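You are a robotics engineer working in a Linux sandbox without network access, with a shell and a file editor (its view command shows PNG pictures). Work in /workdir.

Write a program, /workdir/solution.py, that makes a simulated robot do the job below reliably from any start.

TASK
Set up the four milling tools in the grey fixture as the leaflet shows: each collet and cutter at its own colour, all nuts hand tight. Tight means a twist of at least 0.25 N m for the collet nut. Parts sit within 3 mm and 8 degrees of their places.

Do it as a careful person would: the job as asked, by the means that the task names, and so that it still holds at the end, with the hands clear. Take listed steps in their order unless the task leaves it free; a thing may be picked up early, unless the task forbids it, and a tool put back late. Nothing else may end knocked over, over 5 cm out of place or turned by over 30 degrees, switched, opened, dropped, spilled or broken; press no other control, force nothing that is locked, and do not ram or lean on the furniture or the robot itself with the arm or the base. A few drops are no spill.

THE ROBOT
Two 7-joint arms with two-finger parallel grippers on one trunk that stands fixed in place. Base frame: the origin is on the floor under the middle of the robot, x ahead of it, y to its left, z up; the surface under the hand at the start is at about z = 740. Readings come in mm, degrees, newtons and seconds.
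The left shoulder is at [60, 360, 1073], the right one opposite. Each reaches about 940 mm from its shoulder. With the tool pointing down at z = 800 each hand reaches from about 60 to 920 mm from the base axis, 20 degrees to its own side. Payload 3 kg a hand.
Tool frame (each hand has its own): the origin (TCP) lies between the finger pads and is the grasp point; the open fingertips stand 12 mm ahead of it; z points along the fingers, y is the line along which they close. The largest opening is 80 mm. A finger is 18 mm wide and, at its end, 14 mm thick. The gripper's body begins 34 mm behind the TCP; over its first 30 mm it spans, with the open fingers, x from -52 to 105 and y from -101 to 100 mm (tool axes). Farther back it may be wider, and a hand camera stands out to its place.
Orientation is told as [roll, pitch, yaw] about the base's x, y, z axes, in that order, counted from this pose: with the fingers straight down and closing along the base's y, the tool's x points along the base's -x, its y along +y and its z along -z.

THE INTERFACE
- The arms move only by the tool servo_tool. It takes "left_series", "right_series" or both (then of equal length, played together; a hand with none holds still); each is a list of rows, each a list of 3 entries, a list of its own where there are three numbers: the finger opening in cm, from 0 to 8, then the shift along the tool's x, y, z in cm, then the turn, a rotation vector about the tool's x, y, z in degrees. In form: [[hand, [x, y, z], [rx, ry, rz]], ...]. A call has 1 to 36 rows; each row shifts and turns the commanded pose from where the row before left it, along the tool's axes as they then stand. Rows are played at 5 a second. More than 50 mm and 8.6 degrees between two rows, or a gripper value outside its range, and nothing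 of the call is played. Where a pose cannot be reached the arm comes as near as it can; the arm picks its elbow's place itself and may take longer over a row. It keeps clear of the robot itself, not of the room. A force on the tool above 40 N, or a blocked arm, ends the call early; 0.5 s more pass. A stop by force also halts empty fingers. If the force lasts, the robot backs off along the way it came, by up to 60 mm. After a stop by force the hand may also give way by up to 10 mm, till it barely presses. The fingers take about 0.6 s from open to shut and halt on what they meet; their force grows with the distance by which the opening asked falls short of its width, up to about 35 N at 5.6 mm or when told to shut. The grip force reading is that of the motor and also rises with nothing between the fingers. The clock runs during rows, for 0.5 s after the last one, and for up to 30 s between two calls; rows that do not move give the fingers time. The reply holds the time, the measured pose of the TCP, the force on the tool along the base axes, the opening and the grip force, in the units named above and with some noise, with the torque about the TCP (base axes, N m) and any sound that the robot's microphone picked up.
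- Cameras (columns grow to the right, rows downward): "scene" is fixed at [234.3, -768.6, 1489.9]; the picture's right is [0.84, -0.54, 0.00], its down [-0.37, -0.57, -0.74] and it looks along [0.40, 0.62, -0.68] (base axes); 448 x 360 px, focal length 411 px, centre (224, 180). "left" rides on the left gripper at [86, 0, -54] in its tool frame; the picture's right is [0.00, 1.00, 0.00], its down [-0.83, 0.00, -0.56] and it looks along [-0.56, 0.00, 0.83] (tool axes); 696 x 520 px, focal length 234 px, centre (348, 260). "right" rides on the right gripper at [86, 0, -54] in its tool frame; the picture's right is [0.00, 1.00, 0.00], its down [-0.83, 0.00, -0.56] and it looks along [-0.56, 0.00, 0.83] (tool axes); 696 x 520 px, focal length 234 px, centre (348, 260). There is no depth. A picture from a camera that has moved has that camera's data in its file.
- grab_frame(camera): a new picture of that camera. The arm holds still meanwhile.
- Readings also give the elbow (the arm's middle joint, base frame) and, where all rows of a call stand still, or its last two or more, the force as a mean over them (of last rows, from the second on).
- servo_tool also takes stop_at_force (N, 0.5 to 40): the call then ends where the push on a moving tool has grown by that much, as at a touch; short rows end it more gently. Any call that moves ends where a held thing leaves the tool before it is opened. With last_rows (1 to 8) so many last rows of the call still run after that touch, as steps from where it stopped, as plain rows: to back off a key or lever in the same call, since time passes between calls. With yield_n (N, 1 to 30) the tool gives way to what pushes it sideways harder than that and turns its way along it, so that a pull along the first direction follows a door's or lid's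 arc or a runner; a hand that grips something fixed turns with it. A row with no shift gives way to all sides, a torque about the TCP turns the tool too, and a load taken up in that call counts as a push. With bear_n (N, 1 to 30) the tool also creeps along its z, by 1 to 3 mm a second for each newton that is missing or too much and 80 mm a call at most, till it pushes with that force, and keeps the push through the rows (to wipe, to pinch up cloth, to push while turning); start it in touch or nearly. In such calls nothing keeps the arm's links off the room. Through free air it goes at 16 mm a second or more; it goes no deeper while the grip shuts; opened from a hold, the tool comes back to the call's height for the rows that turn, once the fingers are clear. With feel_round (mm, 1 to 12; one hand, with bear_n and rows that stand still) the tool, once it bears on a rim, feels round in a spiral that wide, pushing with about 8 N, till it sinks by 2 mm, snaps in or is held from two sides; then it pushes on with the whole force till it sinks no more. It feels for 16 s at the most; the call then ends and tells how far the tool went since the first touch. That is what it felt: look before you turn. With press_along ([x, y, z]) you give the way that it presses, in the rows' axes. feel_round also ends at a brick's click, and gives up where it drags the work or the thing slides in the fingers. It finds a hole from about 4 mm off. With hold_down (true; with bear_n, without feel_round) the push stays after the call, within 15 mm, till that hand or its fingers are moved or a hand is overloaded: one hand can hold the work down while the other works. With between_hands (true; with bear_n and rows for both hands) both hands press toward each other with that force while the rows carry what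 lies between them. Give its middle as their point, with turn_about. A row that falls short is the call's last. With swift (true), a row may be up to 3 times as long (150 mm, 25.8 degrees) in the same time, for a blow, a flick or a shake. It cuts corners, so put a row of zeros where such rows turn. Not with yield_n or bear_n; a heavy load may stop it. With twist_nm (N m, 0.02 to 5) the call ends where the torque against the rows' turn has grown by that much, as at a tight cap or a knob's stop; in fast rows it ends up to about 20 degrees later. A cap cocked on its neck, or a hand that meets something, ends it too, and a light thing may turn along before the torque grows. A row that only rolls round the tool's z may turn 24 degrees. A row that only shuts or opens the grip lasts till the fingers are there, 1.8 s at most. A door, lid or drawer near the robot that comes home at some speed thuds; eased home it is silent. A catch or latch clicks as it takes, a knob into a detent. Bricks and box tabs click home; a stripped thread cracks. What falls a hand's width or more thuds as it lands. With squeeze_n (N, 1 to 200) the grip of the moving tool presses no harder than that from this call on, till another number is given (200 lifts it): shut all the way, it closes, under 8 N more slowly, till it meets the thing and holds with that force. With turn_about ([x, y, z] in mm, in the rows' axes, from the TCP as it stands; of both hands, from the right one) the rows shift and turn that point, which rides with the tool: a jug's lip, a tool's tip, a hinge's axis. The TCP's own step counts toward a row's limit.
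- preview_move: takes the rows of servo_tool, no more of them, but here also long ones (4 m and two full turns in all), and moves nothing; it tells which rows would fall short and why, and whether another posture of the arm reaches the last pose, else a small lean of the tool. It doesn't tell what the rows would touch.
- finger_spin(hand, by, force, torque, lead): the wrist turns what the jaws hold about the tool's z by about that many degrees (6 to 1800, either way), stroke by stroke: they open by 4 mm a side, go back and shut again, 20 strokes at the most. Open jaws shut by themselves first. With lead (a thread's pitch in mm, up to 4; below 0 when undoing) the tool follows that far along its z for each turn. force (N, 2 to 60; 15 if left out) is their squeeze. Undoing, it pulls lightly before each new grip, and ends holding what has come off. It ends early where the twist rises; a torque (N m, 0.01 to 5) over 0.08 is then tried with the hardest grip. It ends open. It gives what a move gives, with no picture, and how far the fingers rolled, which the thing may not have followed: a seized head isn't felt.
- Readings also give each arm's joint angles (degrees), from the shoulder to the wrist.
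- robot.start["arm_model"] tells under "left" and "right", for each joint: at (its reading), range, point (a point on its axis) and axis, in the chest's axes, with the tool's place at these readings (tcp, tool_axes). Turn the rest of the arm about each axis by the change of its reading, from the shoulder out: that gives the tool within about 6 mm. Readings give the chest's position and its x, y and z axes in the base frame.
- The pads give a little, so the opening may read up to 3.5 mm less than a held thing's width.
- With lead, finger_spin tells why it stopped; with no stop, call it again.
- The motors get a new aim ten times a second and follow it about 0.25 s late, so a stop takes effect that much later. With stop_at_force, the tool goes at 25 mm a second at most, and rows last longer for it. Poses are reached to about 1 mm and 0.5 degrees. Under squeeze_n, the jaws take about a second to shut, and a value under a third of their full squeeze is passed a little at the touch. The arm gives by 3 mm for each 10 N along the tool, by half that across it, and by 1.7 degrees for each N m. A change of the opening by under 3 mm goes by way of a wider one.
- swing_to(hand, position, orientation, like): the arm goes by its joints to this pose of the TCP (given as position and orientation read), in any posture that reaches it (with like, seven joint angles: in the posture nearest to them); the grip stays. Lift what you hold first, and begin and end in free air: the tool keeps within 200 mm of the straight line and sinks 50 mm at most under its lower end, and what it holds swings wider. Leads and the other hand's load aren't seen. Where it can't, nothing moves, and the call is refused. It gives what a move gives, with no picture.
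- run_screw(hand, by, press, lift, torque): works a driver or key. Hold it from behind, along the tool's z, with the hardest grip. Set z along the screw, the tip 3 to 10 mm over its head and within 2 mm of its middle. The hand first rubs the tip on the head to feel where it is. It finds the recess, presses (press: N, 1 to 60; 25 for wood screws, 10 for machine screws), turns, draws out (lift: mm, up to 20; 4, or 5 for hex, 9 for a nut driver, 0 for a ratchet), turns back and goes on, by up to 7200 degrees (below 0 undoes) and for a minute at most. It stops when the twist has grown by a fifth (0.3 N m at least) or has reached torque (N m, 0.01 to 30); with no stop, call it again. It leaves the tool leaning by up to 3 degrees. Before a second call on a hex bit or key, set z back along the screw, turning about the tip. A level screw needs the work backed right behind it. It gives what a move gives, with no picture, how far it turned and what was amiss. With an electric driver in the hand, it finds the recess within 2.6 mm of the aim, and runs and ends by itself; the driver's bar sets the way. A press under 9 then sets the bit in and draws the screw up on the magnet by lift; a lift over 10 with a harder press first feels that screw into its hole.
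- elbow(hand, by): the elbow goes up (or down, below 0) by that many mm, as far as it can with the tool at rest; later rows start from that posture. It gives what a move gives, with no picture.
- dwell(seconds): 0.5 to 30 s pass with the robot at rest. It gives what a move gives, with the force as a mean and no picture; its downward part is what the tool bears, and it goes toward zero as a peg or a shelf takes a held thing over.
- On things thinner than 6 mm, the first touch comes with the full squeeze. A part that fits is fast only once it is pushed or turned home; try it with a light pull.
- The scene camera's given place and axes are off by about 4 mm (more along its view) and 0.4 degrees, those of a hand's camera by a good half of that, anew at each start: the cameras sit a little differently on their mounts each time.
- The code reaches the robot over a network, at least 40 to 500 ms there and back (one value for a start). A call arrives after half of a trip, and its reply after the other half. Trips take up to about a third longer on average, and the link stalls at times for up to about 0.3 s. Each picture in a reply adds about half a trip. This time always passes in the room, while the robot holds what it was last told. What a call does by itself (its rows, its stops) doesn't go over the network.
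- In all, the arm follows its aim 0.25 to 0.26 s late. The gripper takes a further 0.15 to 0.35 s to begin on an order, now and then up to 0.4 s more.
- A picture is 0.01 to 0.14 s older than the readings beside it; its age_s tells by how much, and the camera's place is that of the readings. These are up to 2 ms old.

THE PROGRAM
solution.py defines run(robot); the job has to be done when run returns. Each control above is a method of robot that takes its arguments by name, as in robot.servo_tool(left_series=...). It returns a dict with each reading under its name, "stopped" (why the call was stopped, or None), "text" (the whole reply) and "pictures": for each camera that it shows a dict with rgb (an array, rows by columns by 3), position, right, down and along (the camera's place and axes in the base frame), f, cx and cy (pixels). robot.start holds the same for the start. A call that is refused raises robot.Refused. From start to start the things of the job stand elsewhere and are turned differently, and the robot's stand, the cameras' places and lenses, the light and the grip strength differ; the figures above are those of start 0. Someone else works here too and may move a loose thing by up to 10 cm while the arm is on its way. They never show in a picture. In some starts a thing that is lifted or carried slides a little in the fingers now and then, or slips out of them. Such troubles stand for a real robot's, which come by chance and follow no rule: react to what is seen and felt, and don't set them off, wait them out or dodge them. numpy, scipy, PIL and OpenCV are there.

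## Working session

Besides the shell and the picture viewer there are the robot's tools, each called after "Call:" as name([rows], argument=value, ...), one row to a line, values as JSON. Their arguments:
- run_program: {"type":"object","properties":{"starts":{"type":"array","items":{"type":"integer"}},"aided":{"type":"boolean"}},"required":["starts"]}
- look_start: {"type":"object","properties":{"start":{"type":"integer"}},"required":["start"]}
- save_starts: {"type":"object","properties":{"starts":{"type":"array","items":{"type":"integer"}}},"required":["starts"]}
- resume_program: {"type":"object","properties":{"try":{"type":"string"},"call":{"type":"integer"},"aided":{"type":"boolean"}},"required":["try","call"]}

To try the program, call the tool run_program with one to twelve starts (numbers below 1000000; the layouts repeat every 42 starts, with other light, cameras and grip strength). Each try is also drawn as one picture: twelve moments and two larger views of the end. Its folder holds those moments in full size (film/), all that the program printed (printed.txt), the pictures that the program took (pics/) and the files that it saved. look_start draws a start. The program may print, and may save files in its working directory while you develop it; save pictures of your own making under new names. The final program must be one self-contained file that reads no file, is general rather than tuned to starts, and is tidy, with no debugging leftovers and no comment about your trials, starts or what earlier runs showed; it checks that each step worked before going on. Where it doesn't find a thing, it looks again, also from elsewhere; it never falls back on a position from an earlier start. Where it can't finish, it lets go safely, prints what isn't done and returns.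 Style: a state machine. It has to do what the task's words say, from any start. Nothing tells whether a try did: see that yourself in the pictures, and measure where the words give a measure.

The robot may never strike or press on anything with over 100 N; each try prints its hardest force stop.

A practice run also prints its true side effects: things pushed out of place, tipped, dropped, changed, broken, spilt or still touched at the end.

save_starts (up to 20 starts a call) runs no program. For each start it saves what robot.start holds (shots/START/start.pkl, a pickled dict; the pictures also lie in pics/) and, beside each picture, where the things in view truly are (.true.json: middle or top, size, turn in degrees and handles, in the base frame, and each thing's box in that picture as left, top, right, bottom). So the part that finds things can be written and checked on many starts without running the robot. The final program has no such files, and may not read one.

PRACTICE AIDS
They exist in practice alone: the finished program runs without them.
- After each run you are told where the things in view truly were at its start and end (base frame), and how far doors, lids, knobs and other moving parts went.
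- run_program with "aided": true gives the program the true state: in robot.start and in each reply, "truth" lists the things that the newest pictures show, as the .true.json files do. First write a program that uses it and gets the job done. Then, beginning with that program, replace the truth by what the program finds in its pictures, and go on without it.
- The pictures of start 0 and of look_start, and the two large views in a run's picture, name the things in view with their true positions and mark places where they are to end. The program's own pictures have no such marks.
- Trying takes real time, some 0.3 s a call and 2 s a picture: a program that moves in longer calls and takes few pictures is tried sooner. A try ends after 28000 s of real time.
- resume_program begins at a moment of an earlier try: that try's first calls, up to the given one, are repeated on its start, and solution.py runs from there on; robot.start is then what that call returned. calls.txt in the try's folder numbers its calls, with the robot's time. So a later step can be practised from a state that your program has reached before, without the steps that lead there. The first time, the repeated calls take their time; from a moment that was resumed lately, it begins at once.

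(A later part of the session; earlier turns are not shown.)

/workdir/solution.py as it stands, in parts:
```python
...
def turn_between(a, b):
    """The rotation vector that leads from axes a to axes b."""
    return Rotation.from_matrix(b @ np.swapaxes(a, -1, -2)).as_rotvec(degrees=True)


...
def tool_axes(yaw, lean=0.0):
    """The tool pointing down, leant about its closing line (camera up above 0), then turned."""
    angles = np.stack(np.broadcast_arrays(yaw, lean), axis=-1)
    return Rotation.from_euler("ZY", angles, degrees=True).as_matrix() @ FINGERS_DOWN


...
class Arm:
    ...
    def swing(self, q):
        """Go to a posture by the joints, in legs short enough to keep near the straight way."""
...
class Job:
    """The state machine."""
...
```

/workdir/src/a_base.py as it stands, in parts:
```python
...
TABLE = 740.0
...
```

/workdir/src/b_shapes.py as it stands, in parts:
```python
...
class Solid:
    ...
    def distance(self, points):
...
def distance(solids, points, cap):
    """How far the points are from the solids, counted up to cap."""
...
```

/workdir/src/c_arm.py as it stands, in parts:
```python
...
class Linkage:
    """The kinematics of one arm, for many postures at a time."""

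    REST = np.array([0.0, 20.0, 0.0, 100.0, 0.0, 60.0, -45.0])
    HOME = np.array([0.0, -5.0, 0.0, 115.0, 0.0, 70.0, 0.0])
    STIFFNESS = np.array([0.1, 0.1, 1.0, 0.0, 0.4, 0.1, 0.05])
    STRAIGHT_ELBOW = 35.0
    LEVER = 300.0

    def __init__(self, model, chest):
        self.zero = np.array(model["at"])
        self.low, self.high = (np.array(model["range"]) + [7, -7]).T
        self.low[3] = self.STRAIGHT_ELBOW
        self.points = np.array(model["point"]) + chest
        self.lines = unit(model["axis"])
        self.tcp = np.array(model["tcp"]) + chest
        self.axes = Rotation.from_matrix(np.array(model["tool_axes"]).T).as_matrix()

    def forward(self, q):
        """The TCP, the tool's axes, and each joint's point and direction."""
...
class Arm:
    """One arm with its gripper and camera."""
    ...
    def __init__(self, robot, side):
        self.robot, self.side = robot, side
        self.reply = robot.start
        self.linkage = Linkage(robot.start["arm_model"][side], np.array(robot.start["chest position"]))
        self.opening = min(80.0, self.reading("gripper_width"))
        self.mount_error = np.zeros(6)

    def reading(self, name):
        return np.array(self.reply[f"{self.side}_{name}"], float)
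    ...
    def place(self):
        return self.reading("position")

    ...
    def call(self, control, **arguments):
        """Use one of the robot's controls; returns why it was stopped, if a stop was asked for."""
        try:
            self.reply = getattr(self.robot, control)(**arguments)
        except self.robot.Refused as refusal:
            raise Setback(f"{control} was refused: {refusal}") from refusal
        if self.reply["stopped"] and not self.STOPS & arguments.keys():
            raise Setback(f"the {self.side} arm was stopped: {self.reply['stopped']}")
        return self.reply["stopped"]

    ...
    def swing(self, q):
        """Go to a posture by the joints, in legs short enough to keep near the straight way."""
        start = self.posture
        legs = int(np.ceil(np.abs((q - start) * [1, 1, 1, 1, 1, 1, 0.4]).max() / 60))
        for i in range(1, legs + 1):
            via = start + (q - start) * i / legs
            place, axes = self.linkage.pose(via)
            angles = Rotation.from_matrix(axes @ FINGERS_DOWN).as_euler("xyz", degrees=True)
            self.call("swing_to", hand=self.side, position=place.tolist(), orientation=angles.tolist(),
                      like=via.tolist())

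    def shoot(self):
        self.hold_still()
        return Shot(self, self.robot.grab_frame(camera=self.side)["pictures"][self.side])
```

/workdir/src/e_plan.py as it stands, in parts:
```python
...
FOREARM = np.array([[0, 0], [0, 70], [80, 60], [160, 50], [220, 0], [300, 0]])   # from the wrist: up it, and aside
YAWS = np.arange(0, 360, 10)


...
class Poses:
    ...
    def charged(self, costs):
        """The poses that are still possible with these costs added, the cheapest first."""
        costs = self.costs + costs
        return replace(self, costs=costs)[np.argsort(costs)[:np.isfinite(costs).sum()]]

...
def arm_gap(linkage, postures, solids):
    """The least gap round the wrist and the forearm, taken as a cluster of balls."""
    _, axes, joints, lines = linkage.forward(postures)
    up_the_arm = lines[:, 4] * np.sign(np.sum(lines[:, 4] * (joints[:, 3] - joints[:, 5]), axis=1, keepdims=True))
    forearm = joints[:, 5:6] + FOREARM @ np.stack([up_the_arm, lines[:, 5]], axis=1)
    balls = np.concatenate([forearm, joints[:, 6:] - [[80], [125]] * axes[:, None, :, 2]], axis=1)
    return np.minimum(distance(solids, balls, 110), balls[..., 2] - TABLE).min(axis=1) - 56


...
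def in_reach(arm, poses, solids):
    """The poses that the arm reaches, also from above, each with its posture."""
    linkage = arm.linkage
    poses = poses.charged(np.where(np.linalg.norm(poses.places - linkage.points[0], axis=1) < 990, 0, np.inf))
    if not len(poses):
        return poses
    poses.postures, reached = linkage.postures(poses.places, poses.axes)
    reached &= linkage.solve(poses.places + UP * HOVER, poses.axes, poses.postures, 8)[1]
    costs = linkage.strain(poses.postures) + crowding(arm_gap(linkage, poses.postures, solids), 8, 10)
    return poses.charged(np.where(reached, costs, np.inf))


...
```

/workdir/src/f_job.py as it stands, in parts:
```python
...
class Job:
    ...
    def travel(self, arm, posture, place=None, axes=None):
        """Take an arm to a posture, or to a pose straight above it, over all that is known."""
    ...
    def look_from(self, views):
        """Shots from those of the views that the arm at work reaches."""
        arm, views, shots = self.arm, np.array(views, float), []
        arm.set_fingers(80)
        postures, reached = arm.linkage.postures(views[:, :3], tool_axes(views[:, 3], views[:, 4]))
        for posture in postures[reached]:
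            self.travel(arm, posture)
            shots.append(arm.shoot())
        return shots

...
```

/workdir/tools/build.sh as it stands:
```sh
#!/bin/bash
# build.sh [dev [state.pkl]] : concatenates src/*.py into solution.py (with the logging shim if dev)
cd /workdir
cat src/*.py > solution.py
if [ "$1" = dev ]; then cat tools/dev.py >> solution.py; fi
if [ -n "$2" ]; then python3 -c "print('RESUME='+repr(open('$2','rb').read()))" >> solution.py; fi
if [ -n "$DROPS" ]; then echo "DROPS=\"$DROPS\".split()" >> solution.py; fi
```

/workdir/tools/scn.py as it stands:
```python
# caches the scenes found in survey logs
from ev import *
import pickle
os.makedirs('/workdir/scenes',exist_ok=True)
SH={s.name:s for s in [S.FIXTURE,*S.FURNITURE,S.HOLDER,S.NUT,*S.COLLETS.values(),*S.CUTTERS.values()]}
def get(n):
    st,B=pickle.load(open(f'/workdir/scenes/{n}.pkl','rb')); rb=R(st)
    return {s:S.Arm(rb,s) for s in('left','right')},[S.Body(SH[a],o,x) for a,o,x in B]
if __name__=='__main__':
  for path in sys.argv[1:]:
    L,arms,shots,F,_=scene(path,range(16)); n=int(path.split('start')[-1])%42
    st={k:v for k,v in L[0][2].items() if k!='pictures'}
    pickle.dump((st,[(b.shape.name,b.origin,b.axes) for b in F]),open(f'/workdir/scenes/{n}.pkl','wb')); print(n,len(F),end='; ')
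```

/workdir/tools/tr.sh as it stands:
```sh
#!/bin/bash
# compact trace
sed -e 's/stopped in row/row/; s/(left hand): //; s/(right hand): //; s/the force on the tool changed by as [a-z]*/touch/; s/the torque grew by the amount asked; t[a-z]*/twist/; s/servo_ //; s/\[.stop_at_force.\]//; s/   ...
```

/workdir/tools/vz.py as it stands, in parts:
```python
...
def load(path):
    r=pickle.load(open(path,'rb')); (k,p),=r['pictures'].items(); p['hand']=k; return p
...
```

```bash
cd /workdir; tools/tr.sh runs/021_start24 | grep -v ' see #' | head -60; cat > /tmp/a.py <<'E'
import sys,pickle,numpy as np
f=open('runs/021_start24/log.pkl','rb'); n=-1; c=0
while c<3:
    name,k,r=pickle.load(f)
    if 'refused' in r:
        h=k['hand']; c+=1
        print(n,'FROM',last[h+'_position'],last[h+'_orientation'],last[h+'_joint angles'],'\n TO',np.round(k['position']),np.round(k['orientation']),np.round(k['like']), '\n other',last[('left' if h=='right' else 'right')+'_position'],h)
        continue
    n+=1
    if 't' in r and 'left_position' in r: last=r
E
python3 /tmp/a.py
```

```text
#0 t=0 survey
 found 3 16 least 0.56 [array([ 1.1, 4.1, 4.2, 0.3, -0.2, 0.1]), array([-0.5, 0.8, 3.4, 0.2, -0.2, 0.2])]
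#53 t=68 pick holder [408.7 214.5 762.3] right cost 2.7 w32 lean 40 BLUE
 SETBACK swing_to was refused: it found no way there; nothing moved
#54 t=100 recover
#56 t=103 survey
 found 3 16 least 0.55 [array([ 1.1, 4.1, 4.2, 0.3, -0.2, 0.1]), array([-0.5, 0.8, 3.4, 0.2, -0.2, 0.2])]
#107 t=172 pick holder [539. -13.7 764.3] left cost 2.7 w32 lean 40 RED
#116 t=216 insert
 #127 row 36 touch z 863.7 F [0.3, 0.7, -4.1] w 31.6 
#129 t=239 check
 #132 row 21 touch z 891.6 F [0.0, 0.1, 0.6] w 12.5 
 proud 7.6 err [ 1.3 -0.3 -7. ] tilt 0.0/0
#133 t=248 seat
 #140 ['twist_nm'] row 25 twist z 858.8 F [0.7, 0.1, 0.3] w 30.9 
#142 t=269 check
 #145 row 25 touch z 884.3 F [0.7, 0.7, 0.4] w 12.2 
 proud 0.3 err [ 0.3 0.7 -0. ] tilt 0.0/0
#146 t=279 pick holder [833.3 7.8 760.9] left cost 3.6 w32 lean 26 YELLOW
#155 t=299 insert
 #166 row 3 touch z 863.0 F [0.0, 0.5, -4.4] w 31.2 
#168 t=324 check
 #171 row 21 touch z 891.8 F [-0.4, -0.7, 1.5] w 12.0 
 proud 7.8 err [ 1.1 0.3 -7. ] tilt 0.0/0
#172 t=334 seat
 #179 ['twist_nm'] None z 866.2 F [-0.3, 1.4, 8.8] w 30.8 
 #180 ['twist_nm'] None z 866.0 F [1.4, -0.7, 10.2] w 30.8 
 #181 ['twist_nm'] row 18 twist z 858.0 F [0.8, 0.5, 0.8] w 30.6 
#183 t=369 check
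 #186 row 24 touch z 884.3 F [-0.2, -0.3, 1.4] w 11.6 
 proud 0.3 err [0.1 0.3 0. ] tilt 0.0/0
#187 t=379 pick holder [408.7 214.3 762.6] right cost 3.7 w32 lean 40 BLUE
 SETBACK swing_to was refused: it found no way there; nothing moved
#190 t=394 recover
#192 t=397 survey
 found 3 14 least 0.56 [array([ 1.1, 4.1, 4.2, 0.3, -0.2, 0.1]), array([-0.5, 0.8, 3.4, 0.2, -0.2, 0.2])]
#243 t=460 pick holder [408.7 214.3 762.6] right cost 3.7 w32 lean 40 BLUE
 SETBACK swing_to was refused: it found no way there; nothing moved
#246 t=498 recover
#248 t=500 survey
 found 3 14 least 0.55 [array([ 1.1, 4.1, 4.2, 0.3, -0.2, 0.1]), array([-0.5, 0.8, 3.4, 0.2, -0.2, 0.2])]
#299 t=565 pick holder [408.6 214. 762.7] right cost 3.7 w32 lean 40 BLUE
 SETBACK swing_to was refused: it found no way there; nothing moved
#302 t=602 recover
#304 t=604 survey
 found 3 14 least 0.56 [array([ 1.1, 4.1, 4.2, 0.3, -0.2, 0.1]), array([-0.5, 0.8, 3.4, 0.2, -0.2, 0.2])]
#355 t=667 pick holder [408.5 214.5 762.3] right cost 3.7 w32 lean 40 BLUE
 SETBACK swing_to was refused: it found no way there; nothing moved
#358 t=704 recover
#360 t=708 survey
 found 3 14 least 0.55 [array([ 1.1, 4.1, 4.2, 0.3, -0.2, 0.1]), array([-0.5, 0.8, 3.4, 0.2, -0.2, 0.2])]
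#411 t=775 pick holder [408.7 214.3 762.6] right cost 3.7 w32 lean 40 BLUE
 SETBACK swing_to was refused: it found no way there; nothing moved
#414 t=812 recover
#416 t=814 survey
 found 3 14 least 0.54 [array([ 1.1, 4.1, 4.2, 0.3, -0.2, 0.1]), array([-0.5, 0.8, 3.4, 0.2, -0.2, 0.2])]
#467 t=880 pick holder [408.5 214.1 762.8] right cost 3.7 w32 lean 40 BLUE
 SETBACK swing_to was refused: it found no way there; nothing moved
#470 t=917 recover
#472 t=920 survey
54 FROM [604.8, 66.8, 894.9] [12.5, 11.3, 155.8] [40.6, 40.5, 1.3, 84.5, -18.1, 63.4, -103.5] 
 TO [385. 248. 857.] [ -0.  40. 125.] [ 74.  56.  -6.  65. -27.  85. -46.] 
 other [412.2, 711.2, 1103.8] right
190 FROM [674.5, -272.6, 1009.6] [-0.6, 19.6, 62.5] [15.7, 22.8, -3.6, 95.2, -14.5, 74.7, -45.1] 
 TO [385. 248. 858.] [ -0.  40. 125.] [ 74.  56.  -6.  66. -27.  84. -46.] 
 other [411.4, 711.6, 1104.1] right
246 FROM [674.2, -274.2, 1009.6] [-0.6, 19.5, 62.4] [15.0, 22.7, -3.1, 95.4, -14.6, 74.7, -44.9] 
 TO [385. 248. 858.] [ -0.  40. 125.] [ 74.  56.  -6.  65. -27.  84. -46.] 
 other [411.2, 711.4, 1104.0] right
```

```bash
cd /workdir; cat tools/dry.py; cat > /tmp/a.py <<'E'
import sys,pickle,numpy as np,glob
exec(''.join(open(f).read() for f in sorted(glob.glob('src/*.py'))))
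np.set_printoptions(precision=0,suppress=True,linewidth=170)
st=pickle.load(open('runs/021_start24/log.pkl','rb'))[2]
L={s:Linkage(st['arm_model'][s],np.array(st['chest position'])) for s in ('left','right')}
print(st['arm_model']['right']['range'])
t,a,p,l=L['right'].forward(np.array([[74,56,-6,65,-27,85,-46.]])); print(t,p[0])
t,a,p,l=L['left'].forward(Arm.PARK[None]); print(t,p[0])
print(L['right'].points[0],L['left'].points[0])
# all successful swings: extremes
for d in sorted(glob.glob('runs/01[2-7]*'))+['runs/021_start24']:
    try: f=open(d+'/log.pkl','rb')
    except: continue
    while True:
        try: name,k,r=pickle.load(f)
        except Exception: break
        if name=='swing_to':
            s=1 if k['hand']=='right' else -1
            if 'refused' in r or k['position'][1]*s>130: print(d[5:],k['hand'],'refused' in r,np.array(k['position']),np.array(k['like']))
E
python3 /tmp/a.py | uniq | head -60
```

```text
# dry run of the planner on cached scenes (no physics)
from scn import *
from dataclasses import replace
def dry(n,verbose=False):
    arms,F=get(n); A=list(arms.values()); B=S.Bench(A); B.fixture=F[0]; B.furniture={b.shape:b for b in F[1:4]}; B.loose=F[4:]
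    B.stations=[S.Station(c,F[0].at([0,y,0])) for c,y in S.SOCKETS.items()]; out=A[1]; o=[]; t0=time.time()
    while B.stage<4 and len(o)<26:
        m=B.next_move(out)
        if not m: o.append(f'**STUCK {[(p.shape.name,p.origin.round().tolist()) for p in B.loose if p.shape in B.wanted(B.stage)]}**'); break
        out=m.arm; B.loose.remove(m.part); st=m.target.station
        lean=S.angle_between(m.pick.axes[:,2],-S.UP)
        tag=f'{m.arm.side[0]}{m.cost:.0f}'+(f'/{lean:.0f}' if lean>15 and m.part.shape is not S.HOLDER else '')
        if st:
            st.parts.append(st.seated(S.STEPS[st.done])); st.done+=1; o.append(tag+(' |' if B.stage==st.done else ''))
        else:
            held=m.part.within(m.pick.places,m.pick.axes); d=S.drops_of(m.arm,held,m.pick.widths,m.target,B.solids())[0]
            B.loose.append(held.carried(d.places,d.axes)); o.append(f'[{m.part.shape.name.split()[-1]}@{m.part.origin[0]:.0f},{m.part.origin[1]:.0f} w{m.pick.widths} {tag}]')
    print(n,'%.0fs'%(time.time()-t0),*o,flush=True)
if __name__=='__main__':
    for n in sys.argv[1:]: dry(int(n))
[[-164.0, 164.0], [-99.0, 99.0], [-164.0, 164.0], [6.0, 174.0], [-164.0, 164.0], [-33.0, 179.0], [-209.0, 119.0]]
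[[388. 245. 858.]] [[  60. -360. 1073.]
 [  60. -360. 1073.]
 [ 132. -108. 1250.]
 [ 153.  -66. 1182.]
 [ 287.  281. 1056.]
 [ 352.  299.  935.]]
[[ 412.  712. 1104.]] [[  60.  360. 1073.]
 [  60.  360. 1073.]
 [  21.  321. 1384.]
 [  79.  379. 1398.]
 [ 349.  649. 1311.]
 [ 412.  712. 1204.]]
[  60. -360. 1073.] [  60.  360. 1073.]
012_start0 left False [ 676. -166. 1006.] [ 61.  41. -24.  84. -46.  28.  83.]
013_start2 right False [603. 268. 915.] [  49.   54.    1.   65.  -11.   43. -153.]
013_start2 left False [ 635. -166. 1013.] [ 59.  34. -16.  91. -59.  32. -86.]
013_start2 left False [ 662. -152.  930.] [  50.   47.   -7.   75.  -35.   48. -111.]
013_start2 left False [ 630. -166.  921.] [  41.   53.    3.   60.   -3.   67. -146.]
013_start24 right False [384. 248. 857.] [ 71.  50.  -4.  74. -23.  74. -47.]
013_start24 left False [ 630. -166.  921.] [  41.   53.    3.   60.   -3.   68. -146.]
017_start12 right False [436. 179. 858.] [ 37.  35.  15. 106.  35.  40.  73.]
017_start12 left False [ 651. -141.  942.] [ 41.  45.   0.  73.  -7.  54. -49.]
017_start12 left False [ 533. -284.  920.] [56. 53. -2. 61. -6. 59. 48.]
017_start15 left False [ 481. -132.  845.] [ 49.  34.   0. 105.   0.  41.  79.]
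017_start15 left False [ 635. -149.  956.] [  22.   56.   15.   57.   37.   78. -110.]
017_start15 left False [ 630. -155.  949.] [  40.   49.    3.   62.   -2.   69. -107.]
021_start24 right True [385. 248. 857.] [ 74.  56.  -6.  65. -27.  85. -46.]
021_start24 right True [385. 248. 858.] [ 74.  56.  -6.  66. -27.  84. -46.]
021_start24 right True [385. 248. 858.] [ 74.  56.  -6.  65. -27.  84. -46.]
021_start24 right True [385. 248. 858.] [ 74.  56.  -6.  66. -27.  84. -46.]
021_start24 right True [385. 248. 858.] [ 74.  56.  -6.  65. -27.  84. -46.]
021_start24 right True [385. 248. 858.] [ 74.  56.  -6.  66. -27.  84. -46.]
021_start24 right True [385. 248. 858.] [ 74.  56.  -6.  65. -27.  85. -46.]
021_start24 right True [385. 248. 858.] [ 74.  56.  -6.  66. -27.  84. -46.]
```

View /workdir/runs/021_start24/film.png

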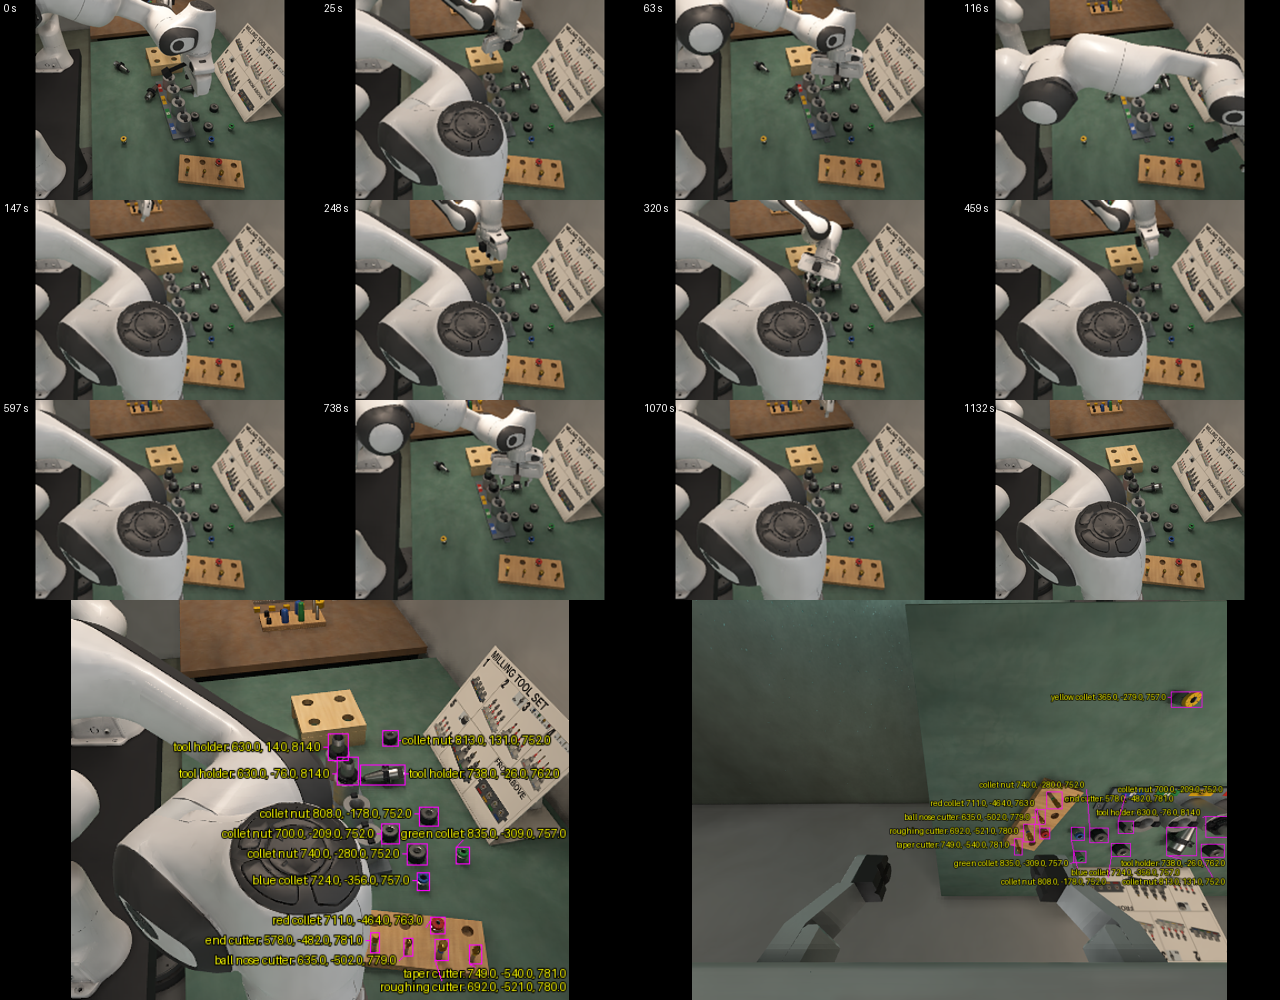

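```bash
cd /workdir; python3 - <<'E'
def sub(p,*pairs):
    s=open(p).read()
    for a,b in pairs:
        assert s.count(a)==1,(p,a,s.count(a)); s=s.replace(a,b)
    open(p,'w').write(s)
open('tools/ed.py','w').write('''def sub(p,*pairs):
    s=open(p).read()
    for a,b in pairs:
        assert s.count(a)==1,(p,a,s.count(a)); s=s.replace(a,b)
    open(p,'w').write(s)
''')
sub('src/c_arm.py',
("    STRAIGHT_ELBOW = 35.0\n","    STRAIGHT_ELBOW = 35.0\n    ACROSS_CHEST = 66.0\n"),
("        self.low[3] = self.STRAIGHT_ELBOW\n","        self.low[3], self.high[0] = self.STRAIGHT_ELBOW, self.ACROSS_CHEST\n"),
("        self.mount_error = np.zeros(6)\n","        self.mount_error = np.zeros(6)\n        self.refused = []            # postures that it would not go to\n"),
("""            self.call("swing_to", hand=self.side, position=place.tolist(), orientation=angles.tolist(),
                      like=via.tolist())
""","""            self.call("swing_to", hand=self.side, position=place.tolist(), orientation=angles.tolist(),
                      like=via.tolist())

    def shyness(self, q):
        \"\"\"A cost for postures like those that were refused.\"\"\"
        return sum(12 * np.exp(-np.sum((q - refused)[:, :6] ** 2, axis=1) / 35 ** 2) for refused in self.refused)
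"""),
("""        except self.robot.Refused as refusal:
""","""        except self.robot.Refused as refusal:
            if "like" in arguments:
                self.refused.append(np.array(arguments["like"]))
"""))
sub('src/e_plan.py',
("""    return np.minimum(distance(solids, balls, 110), balls[..., 2] - TABLE).min(axis=1) - 56
""","""    off_chest = np.maximum(balls[..., 0] - CHEST_FRONT, balls[..., 2] - CHEST_TOP)
    return np.min([distance(solids, balls, 110), balls[..., 2] - TABLE, off_chest], axis=(0, 2)) - 56
"""),
("YAWS = np.arange(0, 360, 10)\n","CHEST_FRONT, CHEST_TOP = 130.0, 1170.0\nYAWS = np.arange(0, 360, 10)\n"),
("    return poses.charged(np.where(reached, costs, np.inf))\n","    return poses.charged(np.where(reached, costs + arm.shyness(poses.postures), np.inf))\n"))
sub('src/f_job.py',
("""            self.travel(arm, posture)
            shots.append(arm.shoot())
""","""            with suppress(Setback):
                self.travel(arm, posture)
                shots.append(arm.shoot())
"""))
sub('src/a_base.py',("from dataclasses import","from contextlib import suppress\nfrom dataclasses import"))
E
tools/build.sh; cat tools/scn.py; cd tools; (python3 dry.py 1 12 13 15 18 2 > /tmp/d1.txt 2>&1 &  python3 dry.py 24 32 35 38 4 41 > /tmp/d2.txt 2>&1; wait); cat /tmp/d1.txt /tmp/d2.txt
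```

```text
# caches the scenes found in survey logs
from ev import *
import pickle
os.makedirs('/workdir/scenes',exist_ok=True)
SH={s.name:s for s in [S.FIXTURE,*S.FURNITURE,S.HOLDER,S.NUT,*S.COLLETS.values(),*S.CUTTERS.values()]}
def get(n):
    st,B=pickle.load(open(f'/workdir/scenes/{n}.pkl','rb')); rb=R(st)
    return {s:S.Arm(rb,s) for s in('left','right')},[S.Body(SH[a],o,x) for a,o,x in B]
if __name__=='__main__':
  for path in sys.argv[1:]:
    L,arms,shots,F,_=scene(path,range(16)); n=int(path.split('start')[-1])%42
    st={k:v for k,v in L[0][2].items() if k!='pictures'}
    pickle.dump((st,[(b.shape.name,b.origin,b.axes) for b in F]),open(f'/workdir/scenes/{n}.pkl','wb')); print(n,len(F),end='; ')
1 118s l4 r6 r9 [holder@421,248 w32 r2] r3 | r1 r1 r1 r8/22 | r0 r0 r0 r0 | r2 r2/20 l3 l6/30 |
12 66s l3 r7 [holder@828,244 w16 l5] l3 [holder@586,150 w16 l7] l3 | r2 r1 r2 r3/20 | r0 r0 r0 r0 | r2 r2/20 l2 r4/20 |
13 62s r4 r5 [holder@728,259 w28 l4] l3 [holder@590,-138 w16 l5] l3 | r2 r1 r4/30 r6/30 | r0 r0 r0 r0 | r2/20 r3 r3 r4 |
15 102s r4 [holder@820,317 w32 l5] l3 [holder@830,178 w28 l4] r6 [holder@550,170 w16 r6] l6 | l1 r3 r2/20 [collet@667,-267 w34 r18] r7/24 | r0 r0 r0 r0 | r2 l2 r4 r7 |
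18 76s r3 r5 r8 [holder@756,186 w32 l3] l3 | l1 l1 r2 r1 | r0 r0 r0 r0 | l3 l4/30 r6/30 r8 |
2 73s r2 l4 l4 [holder@790,138 w16 l5] r5 | r1 r1 r1 r2/20 | r0 r0 r0 r0 | r2 r2/20 l2 r6/30 |
24 93s l4 l4 r6 r6 | r1 r1 r1 r2/20 | r0 r0 r0 r0 | r2 r2/20 l3 r4/20 |
32 64s r3 r3 [holder@732,47 w16 l9] l2 [holder@912,136 w49 l10] l4 | r2 r1 r1/20 r2/20 | r0 r0 r0 r0 | r3 l4/20 r8 r7/30 |
35 71s l7 r8 [holder@838,14 w16 r5] r3 [holder@726,-115 w16 r7] r3 | r1 r1 r1 r1 | r0 r0 r0 r0 | r2 r2/20 r4/30 r3/30 |
38 81s [nut@823,-25 w42 r1/20] l3 l8 [holder@828,299 w32 l2] l3 [holder@696,117 w16 l5] r6 | r1 r1 r1 r1 | r0 r0 r0 r0 | r2 r2/20 r2/20 l3 |
4 95s [nut@840,1 w42 r3/30] r5 l6 [holder@808,359 w32 l2] l3 [holder@820,171 w16 l4] l3 | l1 r2 r1 r2/20 | r0 r0 r0 r0 | r2 r2 r2/20 l2/20 |
41 111s r4 r5 [holder@561,96 w32 r2] r3 [holder@466,121 w28 r2] r3 | r1 r1 r2 r4/30 | r0 r0 r0 r0 | r2 l3 l4 r6/20 |
```

```bash
cd /workdir; DROPS="collet red_cutter blue_cutter nut" tools/build.sh dev
```

```text
(no output)
```

Call:
run_program(starts=[24], aided=true)

```text
start 24: the program ran to its end; ended at 1775 s after 986 calls; force stops 0; side effects: none; picture: runs/022_start24/film.png
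truly, at the start (base frame, mm): tool holder middle [408.0, 214.0, 763.0], turned 125.0 degrees; red collet middle [711.0, -464.0, 763.0], turned 161.0 degrees; ball nose cutter middle [635.0, -502.0, 779.0], turned 161.0 degrees; tool holder middle [833.0, 9.0, 761.0], turned 92.0 degrees; yellow collet middle [365.0, -279.0, 757.0], turned 28.0 degrees; taper cutter middle [749.0, -540.0, 781.0], turned 161.0 degrees; tool holder middle [738.0, -26.0, 762.0], turned -122.0 degrees; green collet middle [835.0, -309.0, 757.0], turned -178.0 degrees; end cutter middle [578.0, -482.0, 781.0], turned 161.0 degrees; tool holder middle [539.0, -13.0, 765.0], turned -38.0 degrees; blue collet middle [724.0, -356.0, 757.0], turned 98.0 degrees; roughing cutter middle [692.0, -521.0, 780.0], turned 161.0 degrees; collet nut middle [813.0, 131.0, 752.0], turned 155.0 degrees; collet nut middle [700.0, -209.0, 752.0], turned -55.0 degrees; collet nut middle [808.0, -178.0, 752.0], turned 106.0 degrees; collet nut middle [740.0, -280.0, 752.0], turned -82.0 degrees
truly, at the end (base frame, mm): tool holder middle [630.0, -165.0, 814.0], turned -89.0 degrees; red collet middle [629.0, 14.0, 865.0], turned -120.0 degrees; ball nose cutter middle [629.0, 15.0, 881.0], turned -95.0 degrees; tool holder middle [630.0, 14.0, 814.0], turned 90.0 degrees; yellow collet middle [629.0, -76.0, 865.0], turned 50.0 degrees; taper cutter middle [629.0, -76.0, 883.0], turned -159.0 degrees; tool holder middle [630.0, -255.0, 814.0], turned -90.0 degrees; green collet middle [630.0, -165.0, 865.0], turned 137.0 degrees; end cutter middle [630.0, -165.0, 883.0], turned -149.0 degrees; tool holder middle [629.0, -76.0, 814.0], turned -91.0 degrees; blue collet middle [631.0, -255.0, 865.0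], turned 97.0 degrees; roughing cutter middle [631.0, -254.0, 882.0], turned 13.0 degrees; collet nut middle [813.0, 131.0, 752.0], turned 155.0 degrees; collet nut middle [700.0, -209.0, 752.0], turned -55.0 degrees; collet nut middle [797.0, -224.0, 753.0], turned 57.0 degrees; collet nut middle [740.0, -280.0, 752.0], turned -82.0 degrees
Setback in pick: the right arm falls short
Setback in pick: swing_to was refused: it found no way there; nothing moved
Setback in insert: forced drop
Setback in pick: the right arm was stopped: stopped in row 5 (right hand): the held thing left the tool; the commanded pose is now the measured one
Setback in insert: forced drop
Setback in insert: the right arm was stopped: stopped in row 3 (right hand): the held thing left the tool; the commanded pose is now the measured one
Setback in insert: forced drop
Setback in insert: the right arm was stopped: stopped in row 2 (right hand): the held thing left the tool; the commanded pose is now the measured one
Setback in insert: forced drop
Not done at the red socket: collet nut.
Not done at the yellow socket: collet nut.
Not done at the green socket: collet nut.
Not done at the blue socket: collet nut.
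```

```bash
cd /workdir; tools/tr.sh runs/022_start24 | grep -v -e 'twist_nm' -e ' check$' -e 'touch z' -e ' seat$' | cut -c1-140
```

```text
#0 t=0 survey
 found 3 16 least 0.55 [array([ 0.7, 4.3, 4.1, 0.3, -0.1, 0.2]), array([-0.5, 0.4, 3. , 0.2, -0.2, 0.2])]
#53 t=68 pick holder [833.2 7.8 760.9] left cost 4.0 w32 lean 26 RED
 see #59 holder g=0.71 moved [ 0.9 0.8 -0.1] 0.1 err [ 1.1 -0.3 -0.2] tilt 74.6/74
#64 t=119 insert
 see #69 holder g=0.66 (kept 0.47 slid 0.66) moved [-3.8 -3.8 1. ] 6.2 err [ 0.7 -0.3 0.5] tilt 6.2/7
 proud 7.7 err [-0.8 -1.3 -7. ] tilt 0.0/0
 proud 0.2 err [0.2 0.7 0. ] tilt 0.0/0
#93 t=198 pick holder [538.8 -13.6 764.3] left cost 4.1 w32 lean 40 YELLOW
 see #97 holder g=0.65 moved [-0.1 -0.3 0.1] 0.1 err [-0.3 -0.9 -0.6] tilt 90.0/90
#102 t=218 insert
 see #108 holder g=0.56 (kept 0.56 slid 0.69) moved [-1.1 -2.3 0.8] 9.0 err [2.9 1.9 2. ] tilt 9.3/8
#108 t=225 insert
 see #111 holder g=0.65 (kept 0.65 slid 0.68) moved [-1.1 -0.9 -0.4] 0.9 err [1. 1. 2.] tilt 0.9/1
 proud 7.8 err [ 1. 1.3 -7. ] tilt 0.0/0
 proud 0.3 err [ 0. -0.7 0. ] tilt 0.0/0
#133 t=285 pick holder [737.6 -26.7 762.1] right cost 5.9 w32 lean 23 BLUE
 see #140 holder g=0.67 moved [ 0.3 0.3 -0. ] 0.1 err [-0.1 -0.3 0.1] tilt 73.3/73
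#146 t=313 insert
 see #151 holder g=0.50 (kept 0.50 slid 0.55) moved [-0.7 3.2 0.6] 6.1 err [ 0.3 -1.2 0.7] tilt 6.0/6
 proud 7.8 err [-0.4 -1.5 -7. ] tilt 0.0/0
 proud 0.2 err [-0.4 -0.5 0. ] tilt 0.0/0
#174 t=370 pick holder [408.6 214.5 762.8] right cost 5.7 w32 lean 40 GREEN
 see #180 holder g=0.64 moved [-0.5 0.5 0.1] 0.2 err [ 0. 1. -0.] tilt 89.4/90
 SETBACK the right arm falls short
#185 t=392 recover
#187 t=395 survey
 found 3 13 least 0.56 [array([ 0.7, 4.3, 4.1, 0.3, -0.1, 0.2]), array([-0.5, 0.4, 3. , 0.2, -0.2, 0.2])]
#239 t=460 pick holder [408.4 214.8 762.2] right cost 6.7 w32 lean 40 GREEN
 SETBACK swing_to was refused: it found no way there; nothing moved
#242 t=498 recover
#244 t=500 survey
 found 3 13 least 0.56 [array([ 0.7, 4.3, 4.1, 0.3, -0.1, 0.2]), array([-0.5, 0.4, 3. , 0.2, -0.2, 0.2])]
#295 t=563 pick holder [408.4 214.5 762.6] left cost 8.8 w32 lean 30 GREEN
 see #301 holder g=0.51 moved [ 2.4 -2.7 0.2] 0.1 err [ 2.8 -2.1 -0.3] tilt 89.6/90
#306 t=614 insert
 see #313 holder g=0.42 (kept 0.42 slid 0.44) moved [ 0.9 -0.1 1.9] 2.7 err [-0.8 -0.5 -0.9] tilt 3.1/4
 proud 7.7 err [-1.2 -0.1 -7. ] tilt 0.0/0
 proud 0.3 err [-0.2 -0.1 0. ] tilt 0.0/0
#338 t=693 pick yellow collet [ 365.1 -278.6 757. ] left cost 1.3 w24 lean 10 YELLOW
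 see #341 yellow collet g=0.56 moved [ 0.4 -1.5 -0.1] 0.1 err [ 0.4 -1.1 -0.1] tilt 0.1/0
#347 t=710 insert
 FORCED DROP collet [ 484.6 -187.9 877.3]
 SETBACK forced drop
#351 t=716 recover
#353 t=719 survey
 found 3 12 least 0.56 [array([ 0.7, 4.3, 4.1, 0.3, -0.1, 0.2]), array([-0.5, 0.4, 3. , 0.2, -0.2, 0.2])]
#405 t=786 pick blue collet [ 723.7 -355.7 757.4] right cost 0.6 w24 lean 0 BLUE
 see #408 blue collet g=0.56 moved [-0.1 1.1 -0.1] 0.2 err [-0.4 1.5 0.2] tilt 0.1/0
#413 t=829 insert
 see #417 blue collet g=0.48 (kept 0.48 slid 0.49) moved [-0.9 -0.6 0.5] 2.8 err [-0.4 0.3 0.7] tilt 2.8/1
 see #417 holder g=0.50 moved [-0.4 2. 0. ] 0.1 err [-0.8 1.6 0. ] tilt 0.1/0
 proud 0.3 err [-1.4 -2.5 0. ] tilt 0.0/0
#425 t=849 pick yellow collet [ 484.8 -187.2 757. ] right cost 0.6 w24 lean 0 YELLOW
 see #428 yellow collet g=0.54 moved [ 0.5 0.6 -0.1] 0.1 err [ 0.3 0.4 -0. ] tilt 0.1/0
#434 t=867 insert
 see #438 yellow collet g=0.53 (kept 0.53 slid 0.54) moved [ 0. 1. -0.] 0.4 err [ 0.9 1.6 -0.1] tilt 0.5/1
 see #438 holder g=0.61 moved [ 0.4 1.6 -0.3] 0.2 err [ 0.4 0.9 -0.3] tilt 0.2/0
 proud 0.2 err [-1. -0.7 0. ] tilt 0.0/0
#446 t=888 pick green collet [ 834.6 -309.7 757.2] right cost 0.7 w24 lean 0 GREEN
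 see #449 green collet g=0.57 moved [ 0.5 -0.2 0.1] 0.2 err [ 0.1 -0.9 0.2] tilt 0.2/0
 #454 [] row 5 the held thing left the tool; the comma z 844.6 F [0.8, 0.3, -0.5] w 0.1 
 SETBACK the right arm was stopped: row 5 the held thing left the tool; the commanded pose is now the measured one
#454 t=902 recover
#456 t=905 survey
 found 3 10 least 0.57 [array([ 0.7, 4.3, 4.1, 0.3, -0.1, 0.2]), array([-0.5, 0.4, 3. , 0.2, -0.2, 0.2])]
#508 t=970 pick green collet [ 836.9 -309.2 757. ] right cost 1.7 w24 lean 0 GREEN
 see #514 green collet g=0.54 moved [ 0.2 1.4 -0. ] 0.3 err [0.2 1.2 0. ] tilt 0.2/0
#519 t=1011 insert
 see #523 green collet g=0.46 (kept 0.46 slid 0.46) moved [-1.3 -0.3 0.4] 2.6 err [-0.4 0. 0.4] tilt 2.6/0
 see #523 holder g=0.57 moved [ 1. 0.7 -0.1] 0.1 err [ 0.8 0.7 -0.1] tilt 0.1/0
 #527 ['feel_round'] row 3 it sank and bears again, or is held fro z 885.4 F [0.8, -1.2, -0.2] w 23.7 
 proud 0.2 err [-0.2 -2.1 0. ] tilt 0.0/0
#534 t=1041 pick red collet [ 710.5 -463.8 763.1] right cost 1.3 w24 lean 10 RED
 see #537 red collet g=0.57 moved [-0.2 1.1 -0.1] 0.1 err [-0.7 1.3 0. ] tilt 0.1/0
#542 t=1055 insert
 see #546 red collet g=0.56 (kept 0.56 slid 0.57) moved [-0.4 0.6 -0.6] 1.7 err [-1.9 0.5 -0.4] tilt 1.9/1
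 see #546 holder g=0.54 moved [-1.9 -0. -0.2] 0.1 err [-1.7 0.7 -0.2] tilt 0.1/0
 proud 0.1 err [0.2 0.7 0. ] tilt 0.0/0
#554 t=1076 pick blue cutter [ 691.2 -521.4 781.1] right cost 0.5 w15.6 lean 0 BLUE
 see #557 blue cutter g=0.58 moved [-0.7 1.6 0. ] 0.2 err [-1.5 1.2 0.1] tilt 0.1/0
#562 t=1094 insert
 FORCED DROP blue_cutter [ 662.7 -402.7 901. ]
 SETBACK forced drop
#566 t=1099 recover
#568 t=1102 survey
 found 3 8 least 0.56 [array([ 0.7, 4.3, 4.1, 0.3, -0.1, 0.2]), array([-0.5, 0.4, 3. , 0.2, -0.2, 0.2])]
#619 t=1167 pick green cutter [ 577.5 -482.5 781.2] right cost 1.5 w11.4 lean 0 GREEN
 see #624 green cutter g=0.57 moved [-0.2 1.2 -0.1] 0.2 err [-0.7 0.7 0.1] tilt 0.2/0
#629 t=1202 insert
 see #633 green cutter g=0.64 (kept 0.64 slid 0.64) moved [-0.2 0.5 -0.2] 0.7 err [-1.2 0.4 0.3] tilt 0.6/0
 see #633 holder g=0.49 moved [-1.2 1.7 -0.1] 0.1 err [-1.4 0.7 -0.1] tilt 0.1/0
 proud 0.3 err [-0.2 -1.1 0. ] tilt 0.0/0
#641 t=1226 pick yellow cutter [ 747.9 -540.6 781.3] right cost 0.5 w14 lean 0 YELLOW
 see #644 yellow cutter g=0.63 moved [-0. 1.3 -0.2] 0.2 err [-0.1 0.7 0.6] tilt 0.3/0
#651 t=1242 insert
 see #655 yellow cutter g=0.69 (kept 0.69 slid 0.69) moved [-1.2 1.6 -0.6] 1.0 err [-2.2 1.7 -1.1] tilt 1.1/1
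 see #655 holder g=0.45 moved [-1. 1.5 0.1] 0.2 err [-1. 0.9 0.1] tilt 0.2/0
 proud 0.2 err [1. 0.3 0.5] tilt 0.0/0
#664 t=1266 pick red cutter [ 634.1 -501.7 781.1] right cost 0.5 w12 lean 10 RED
 see #667 red cutter g=0.63 moved [ 1.4 -0.1 -0.1] 0.1 err [0.5 0.2 0. ] tilt 0.1/0
#672 t=1280 insert
 #674 [] row 3 the held thing left the tool; the comma z 920.3 F [0.1, 0.7, 0.3] w 0.2 
 SETBACK the right arm was stopped: row 3 the held thing left the tool; the commanded pose is now the measured one
#674 t=1282 recover
#676 t=1285 survey
 found 3 6 least 0.63 [array([ 0.7, 4.3, 4.1, 0.3, -0.1, 0.2]), array([-0.5, 0.4, 3. , 0.2, -0.2, 0.2])]
#727 t=1348 pick red cutter [ 549. -551.7 746.1] right cost 7.6 w12 lean 37 RED
 see #733 red cutter g=0.55 moved [ 0.5 -0.7 -0.1] 0.9 err [ 0.1 -0.1 0.8] tilt 87.1/86
#738 t=1380 insert
 FORCED DROP red_cutter [ 585.9 -295.8 865.7]
 SETBACK forced drop
#742 t=1386 recover
#744 t=1389 survey
 found 3 6 least 0.62 [array([ 0.7, 4.3, 4.1, 0.3, -0.1, 0.2]), array([-0.5, 0.4, 3. , 0.2, -0.2, 0.2])]
#795 t=1453 pick red cutter [ 508.6 -288.6 745.4] left cost 9.1 w12 lean 35 aside
 see #800 red cutter g=0.68 moved [1.1 0.4 0.1] 0.7 err [0.5 0.3 0.3] tilt 85.2/86
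#805 t=1478 put_down
 rests [461.4 18.4 744.7] 0.71 err [ 1.1 -0.6 -0.4] tilt 87.1/87
#823 t=1506 pick red cutter [461.4 18.4 744.7] left cost 9.6 w12 lean 27 RED
 see #829 red cutter g=0.70 moved [-0.4 0.3 -0. ] 0.2 err [ 0.7 -0.3 -0.4] tilt 87.2/87
#835 t=1527 insert
 see #841 red cutter g=0.65 (kept 0.65 slid 0.65) moved [ 0.3 -0.1 0.2] 1.6 err [0.2 0.1 0.2] tilt 1.6/1
 see #841 holder g=0.58 moved [-0.2 -0.9 -0. ] 0.1 err [ 0. -0.2 -0. ] tilt 0.1/0
 proud 0.4 err [ 1.2 -0.3 0. ] tilt 0.0/0
#851 t=1556 pick blue cutter [ 684.9 -380.3 747.4] right cost 10.7 w15.6 lean 33 aside
 see #857 blue cutter g=0.67 moved [-0.8 -0.4 0.2] 0.1 err [-1.6 -0.4 0.5] tilt 87.3/88
#863 t=1577 put_down
 rests [457.4 -43.5 748.2] 0.64 err [-0.8 -0.1 1.1] tilt 86.3/88
#880 t=1602 pick blue cutter [457.4 -43.5 748.2] right cost 5.8 w15.6 lean 36 BLUE
 see #884 blue cutter g=0.60 moved [-0.5 0.9 -0.1] 0.3 err [-1.3 0.8 1. ] tilt 86.3/88
#890 t=1617 insert
 #891 [] row 2 the held thing left the tool; the comma z 836.2 F [-1.0, 0.1, 0.4] w 0.0 
 SETBACK the right arm was stopped: row 2 the held thing left the tool; the commanded pose is now the measured one
#891 t=1618 recover
#893 t=1621 survey
 found 3 5 least 0.63 [array([ 0.7, 4.3, 4.1, 0.3, -0.1, 0.2]), array([-0.5, 0.4, 3. , 0.2, -0.2, 0.2])]
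#944 t=1689 pick blue cutter [432.4 -27.2 747.5] left cost 6.3 w15.6 lean 37 BLUE
 see #949 blue cutter g=0.65 moved [ 0.3 -0.2 -0.2] 0.7 err [ 0.6 -0.6 0.2] tilt 87.6/88
#954 t=1714 insert
 see #959 blue cutter g=0.69 (kept 0.69 slid 0.67) moved [ 0.3 -1.4 1.3] 1.4 err [ 0.9 -1.7 1.4] tilt 1.1/1
 see #959 holder g=0.52 moved [ 1.2 0.8 -0. ] 0.1 err [ 0.8 -0.7 -0. ] tilt 0.1/0
 proud -0.0 err [-1.4 -2.5 0. ] tilt 0.0/0
#969 t=1746 pick nut [ 808.1 -178.7 752.7] right cost 1.9 w42 lean 10 BLUE
 see #973 nut g=0.74 moved [-0.9 1.9 -0.1] 0.2 err [-0.9 1.2 0.5] tilt 0.1/0
#978 t=1763 insert
 FORCED DROP nut [ 727.1 -212.7 871.9]
 SETBACK forced drop
#982 t=1770 recover
#984 t=1772 finish
end #985 t=1775 setbacks 9
```

```bash
cd /workdir; cat > /tmp/a.py <<'E'
import sys,pickle,numpy as np,glob
exec(''.join(open(f).read() for f in sorted(glob.glob('src/*.py'))))
np.set_printoptions(precision=0,suppress=True,linewidth=190)
f=open('runs/022_start24/log.pkl','rb'); st=pickle.load(f)[2]
L={s:Linkage(st['arm_model'][s],np.array(st['chest position'])) for s in ('left','right')}
n=0
while n<245:
    name,k,r=pickle.load(f)
    if 'refused' in r:
        q=np.array(k['like']); print('REF',q,np.array(k['position']),np.array(k['orientation']),L['right'].forward(q[None])[2][0,2:].ravel()); continue
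    n+=1
    if 176<=n<=186 and name!='grab_frame':
        q=np.array(r['right_joint angles']); print(n,name,r['right_position'],r['right_orientation'],q,L['right'].forward(q[None])[2][0,2:].ravel(),r['right_elbow'])
        if n in (181,183): print(r['text'][:600])
E
python3 /tmp/a.py; ls runs/022_start24/film; python3 -c "
import json;print(json.load(open('shots/24/pics/000_scene.json')))" 2>/dev/null | cut -c1-300
```

```text
176 swing_to [579.5, 32.7, 1084.4] [12.3, 17.1, 135.6] [ 35.  26.   9.  80. -21.  87. -86.] [ 173. -280. 1357.  225. -227. 1321.  508.   45. 1297.  508.   45. 1297.  574.   68. 1177.] [224.3, -224.4, 1320.5]
177 swing_to [384.9, 246.4, 1082.4] [-0.1, 39.8, 125.3] [ 67.  46.   9.  50. -38. 108. -55.] [ 148. -149. 1292.  157.  -92. 1233.  272.  281. 1273.  272.  281. 1273.  348.  299. 1159.] [156.6, -92.4, 1232.3]
178 servo_tool [385.1, 248.1, 968.0] [0.0, 39.7, 125.4] [ 43.  61.  56.  60. -71. 112. -38.] [ 263. -172. 1226.  232. -106. 1185.  295.  281. 1171.  295.  281. 1171.  348.  300. 1045.] [231.9, -105.1, 1187.2]
179 servo_tool [385.1, 248.1, 967.9] [0.0, 39.7, 125.4] [ 43.  61.  56.  60. -71. 112. -38.] [ 263. -172. 1226.  232. -106. 1185.  295.  281. 1171.  295.  281. 1171.  348.  300. 1045.] [231.9, -105.1, 1187.2]
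181 servo_tool [385.1, 248.1, 967.9] [0.0, 39.7, 125.4] [ 43.  61.  56.  60. -71. 112. -38.] [ 263. -172. 1226.  232. -106. 1185.  295.  281. 1171.  295.  281. 1171.  348.  300. 1045.] [231.9, -105.1, 1187.2]
t: 389.2
left_position: [412.2, 711.6, 1103.9]
left_orientation: [0.0, 0.0, -0.1]
left_contact_force: [-0.1, -0.7, 0.5]
left_mean force: [-0.14, -0.31, 0.07]
left_torque: [0.04, -0.01, 0.02]
left_gripper_width: 11.7
left_grasp_force: 0.0
left_joint angles: [-42.5, -9.9, -2.4, 124.9, -0.4, 65.0, -44.7]
left_elbow: [76.9, 380.7, 1395.9]
right_position: [385.1, 248.1, 967.9]
right_orientation: [0.0, 39.7, 125.4]
right_contact_force: [-0.3, -0.7, -0.5]
right_mean force: [0.0, -0.21, 0.1]
right_torque: [-0.05, 0.0, 0.01]
right_gripper_width: 48.3
right_grasp_force: 0.0
right_joint angles: [42.9, 61
182 servo_tool [385.1, 248.2, 965.6] [0.0, 39.7, 125.4] [ 43.  61.  56.  60. -71. 112. -38.] [ 263. -171. 1225.  232. -106. 1185.  295.  281. 1169.  295.  281. 1169.  348.  301. 1042.] [228.5, -105.1, 1184.7]
183 servo_tool [385.1, 248.2, 965.8] [0.0, 39.7, 125.4] [ 43.  61.  56.  60. -71. 112. -38.] [ 263. -171. 1225.  232. -106. 1185.  295.  281. 1169.  295.  281. 1169.  348.  301. 1042.] [228.5, -105.1, 1184.7]
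t: 390.8
left_position: [412.2, 711.6, 1103.9]
left_orientation: [0.0, 0.0, -0.1]
left_contact_force: [0.4, 0.3, -0.2]
left_torque: [-0.01, 0.01, 0.0]
left_gripper_width: 11.7
left_grasp_force: 0.0
left_joint angles: [-42.5, -9.9, -2.4, 124.9, -0.4, 65.0, -44.7]
left_elbow: [76.9, 380.7, 1395.9]
right_position: [385.1, 248.2, 965.8]
right_orientation: [0.0, 39.7, 125.4]
right_contact_force: [-0.5, -0.8, -0.8]
right_torque: [-0.05, -0.02, 0.01]
right_gripper_width: 48.3
right_grasp_force: 0.0
right_joint angles: [42.9, 61.2, 56.0, 60.0, -71.3, 111.7, -38.0]
right_elbow: [228.5, -105.1, 1184.7]

184 servo_tool [385.1, 248.2, 965.8] [0.0, 39.7, 125.4] [ 43.  61.  56.  60. -71. 112. -38.] [ 263. -171. 1225.  232. -106. 1185.  295.  281. 1169.  295.  281. 1169.  348.  301. 1042.] [228.5, -105.1, 1184.7]
185 servo_tool [385.0, 248.2, 965.8] [0.0, 39.7, 125.4] [ 43.  61.  56.  60. -71. 112. -38.] [ 263. -171. 1225.  232. -106. 1185.  295.  281. 1169.  295.  281. 1169.  348.  301. 1042.] [228.5, -105.1, 1184.7]
186 servo_tool [385.0, 248.2, 965.8] [0.0, 39.7, 125.4] [ 43.  61.  56.  60. -71. 112. -38.] [ 263. -171. 1225.  232. -106. 1185.  295.  281. 1169.  295.  281. 1169.  348.  301. 1042.] [228.5, -105.1, 1184.7]
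REF [ 65.  56.   8.  64. -38.  88. -42.] [385. 248. 857.] [ -0.  40. 125.] [ 169. -121. 1248.  177.  -74. 1180.  289.  282. 1058.  289.  282. 1058.  348.  301.  934.]
00_0s.png
01_39s.png
02_124s.png
03_185s.png
04_272s.png
05_390s.png
06_627s.png
07_864s.png
08_1065s.png
09_1254s.png
10_1542s.png
11_1775s.png
{'position': [384.5, -859.6, 1579.3], 'right': [0.978, -0.2088, 0.0], 'down': [-0.1486, -0.6957, -0.7028], 'along': [0.1467, 0.6873, -0.7114], 'f': 420.3, 'cx': 224.0, 'cy': 180.0, 'age_s': 0.068}
```

```bash
cd /workdir; cat src/*.py > solution.py; cat >> solution.py <<'E'

def run(robot):
    np.set_printoptions(precision=0,suppress=True,linewidth=190)
    job=Job(robot); l,r=job.arms
    l.swing(Arm.PARK); r.swing(np.array([35,26,9,80,-21,87,-86.])); r.swing(np.array([67,46,9,50,-38,108,-55.]))
    def pv(place,axes):
        s=r.axes; t=s.T@turn_between(s,axes)
        rep=robot.preview_move(right_series=[[4.8,(s.T@(np.array(place)-r.place)/10).tolist(),t.tolist()]])
        print(place,rep['text'][:400].replace('\n',' | '))
    for p in ([385,248,787],[410,248,787],[440,248,787],[385,200,787],[385,150,787]): pv(p,tool_axes(125,40))
    pv([385,248,787],tool_axes(125,30))
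    l.swing(np.array([-80,20,0,100,0,65,-45.]))
    pv([385,248,787],tool_axes(125,40))
E
```

```text
(no output)
```

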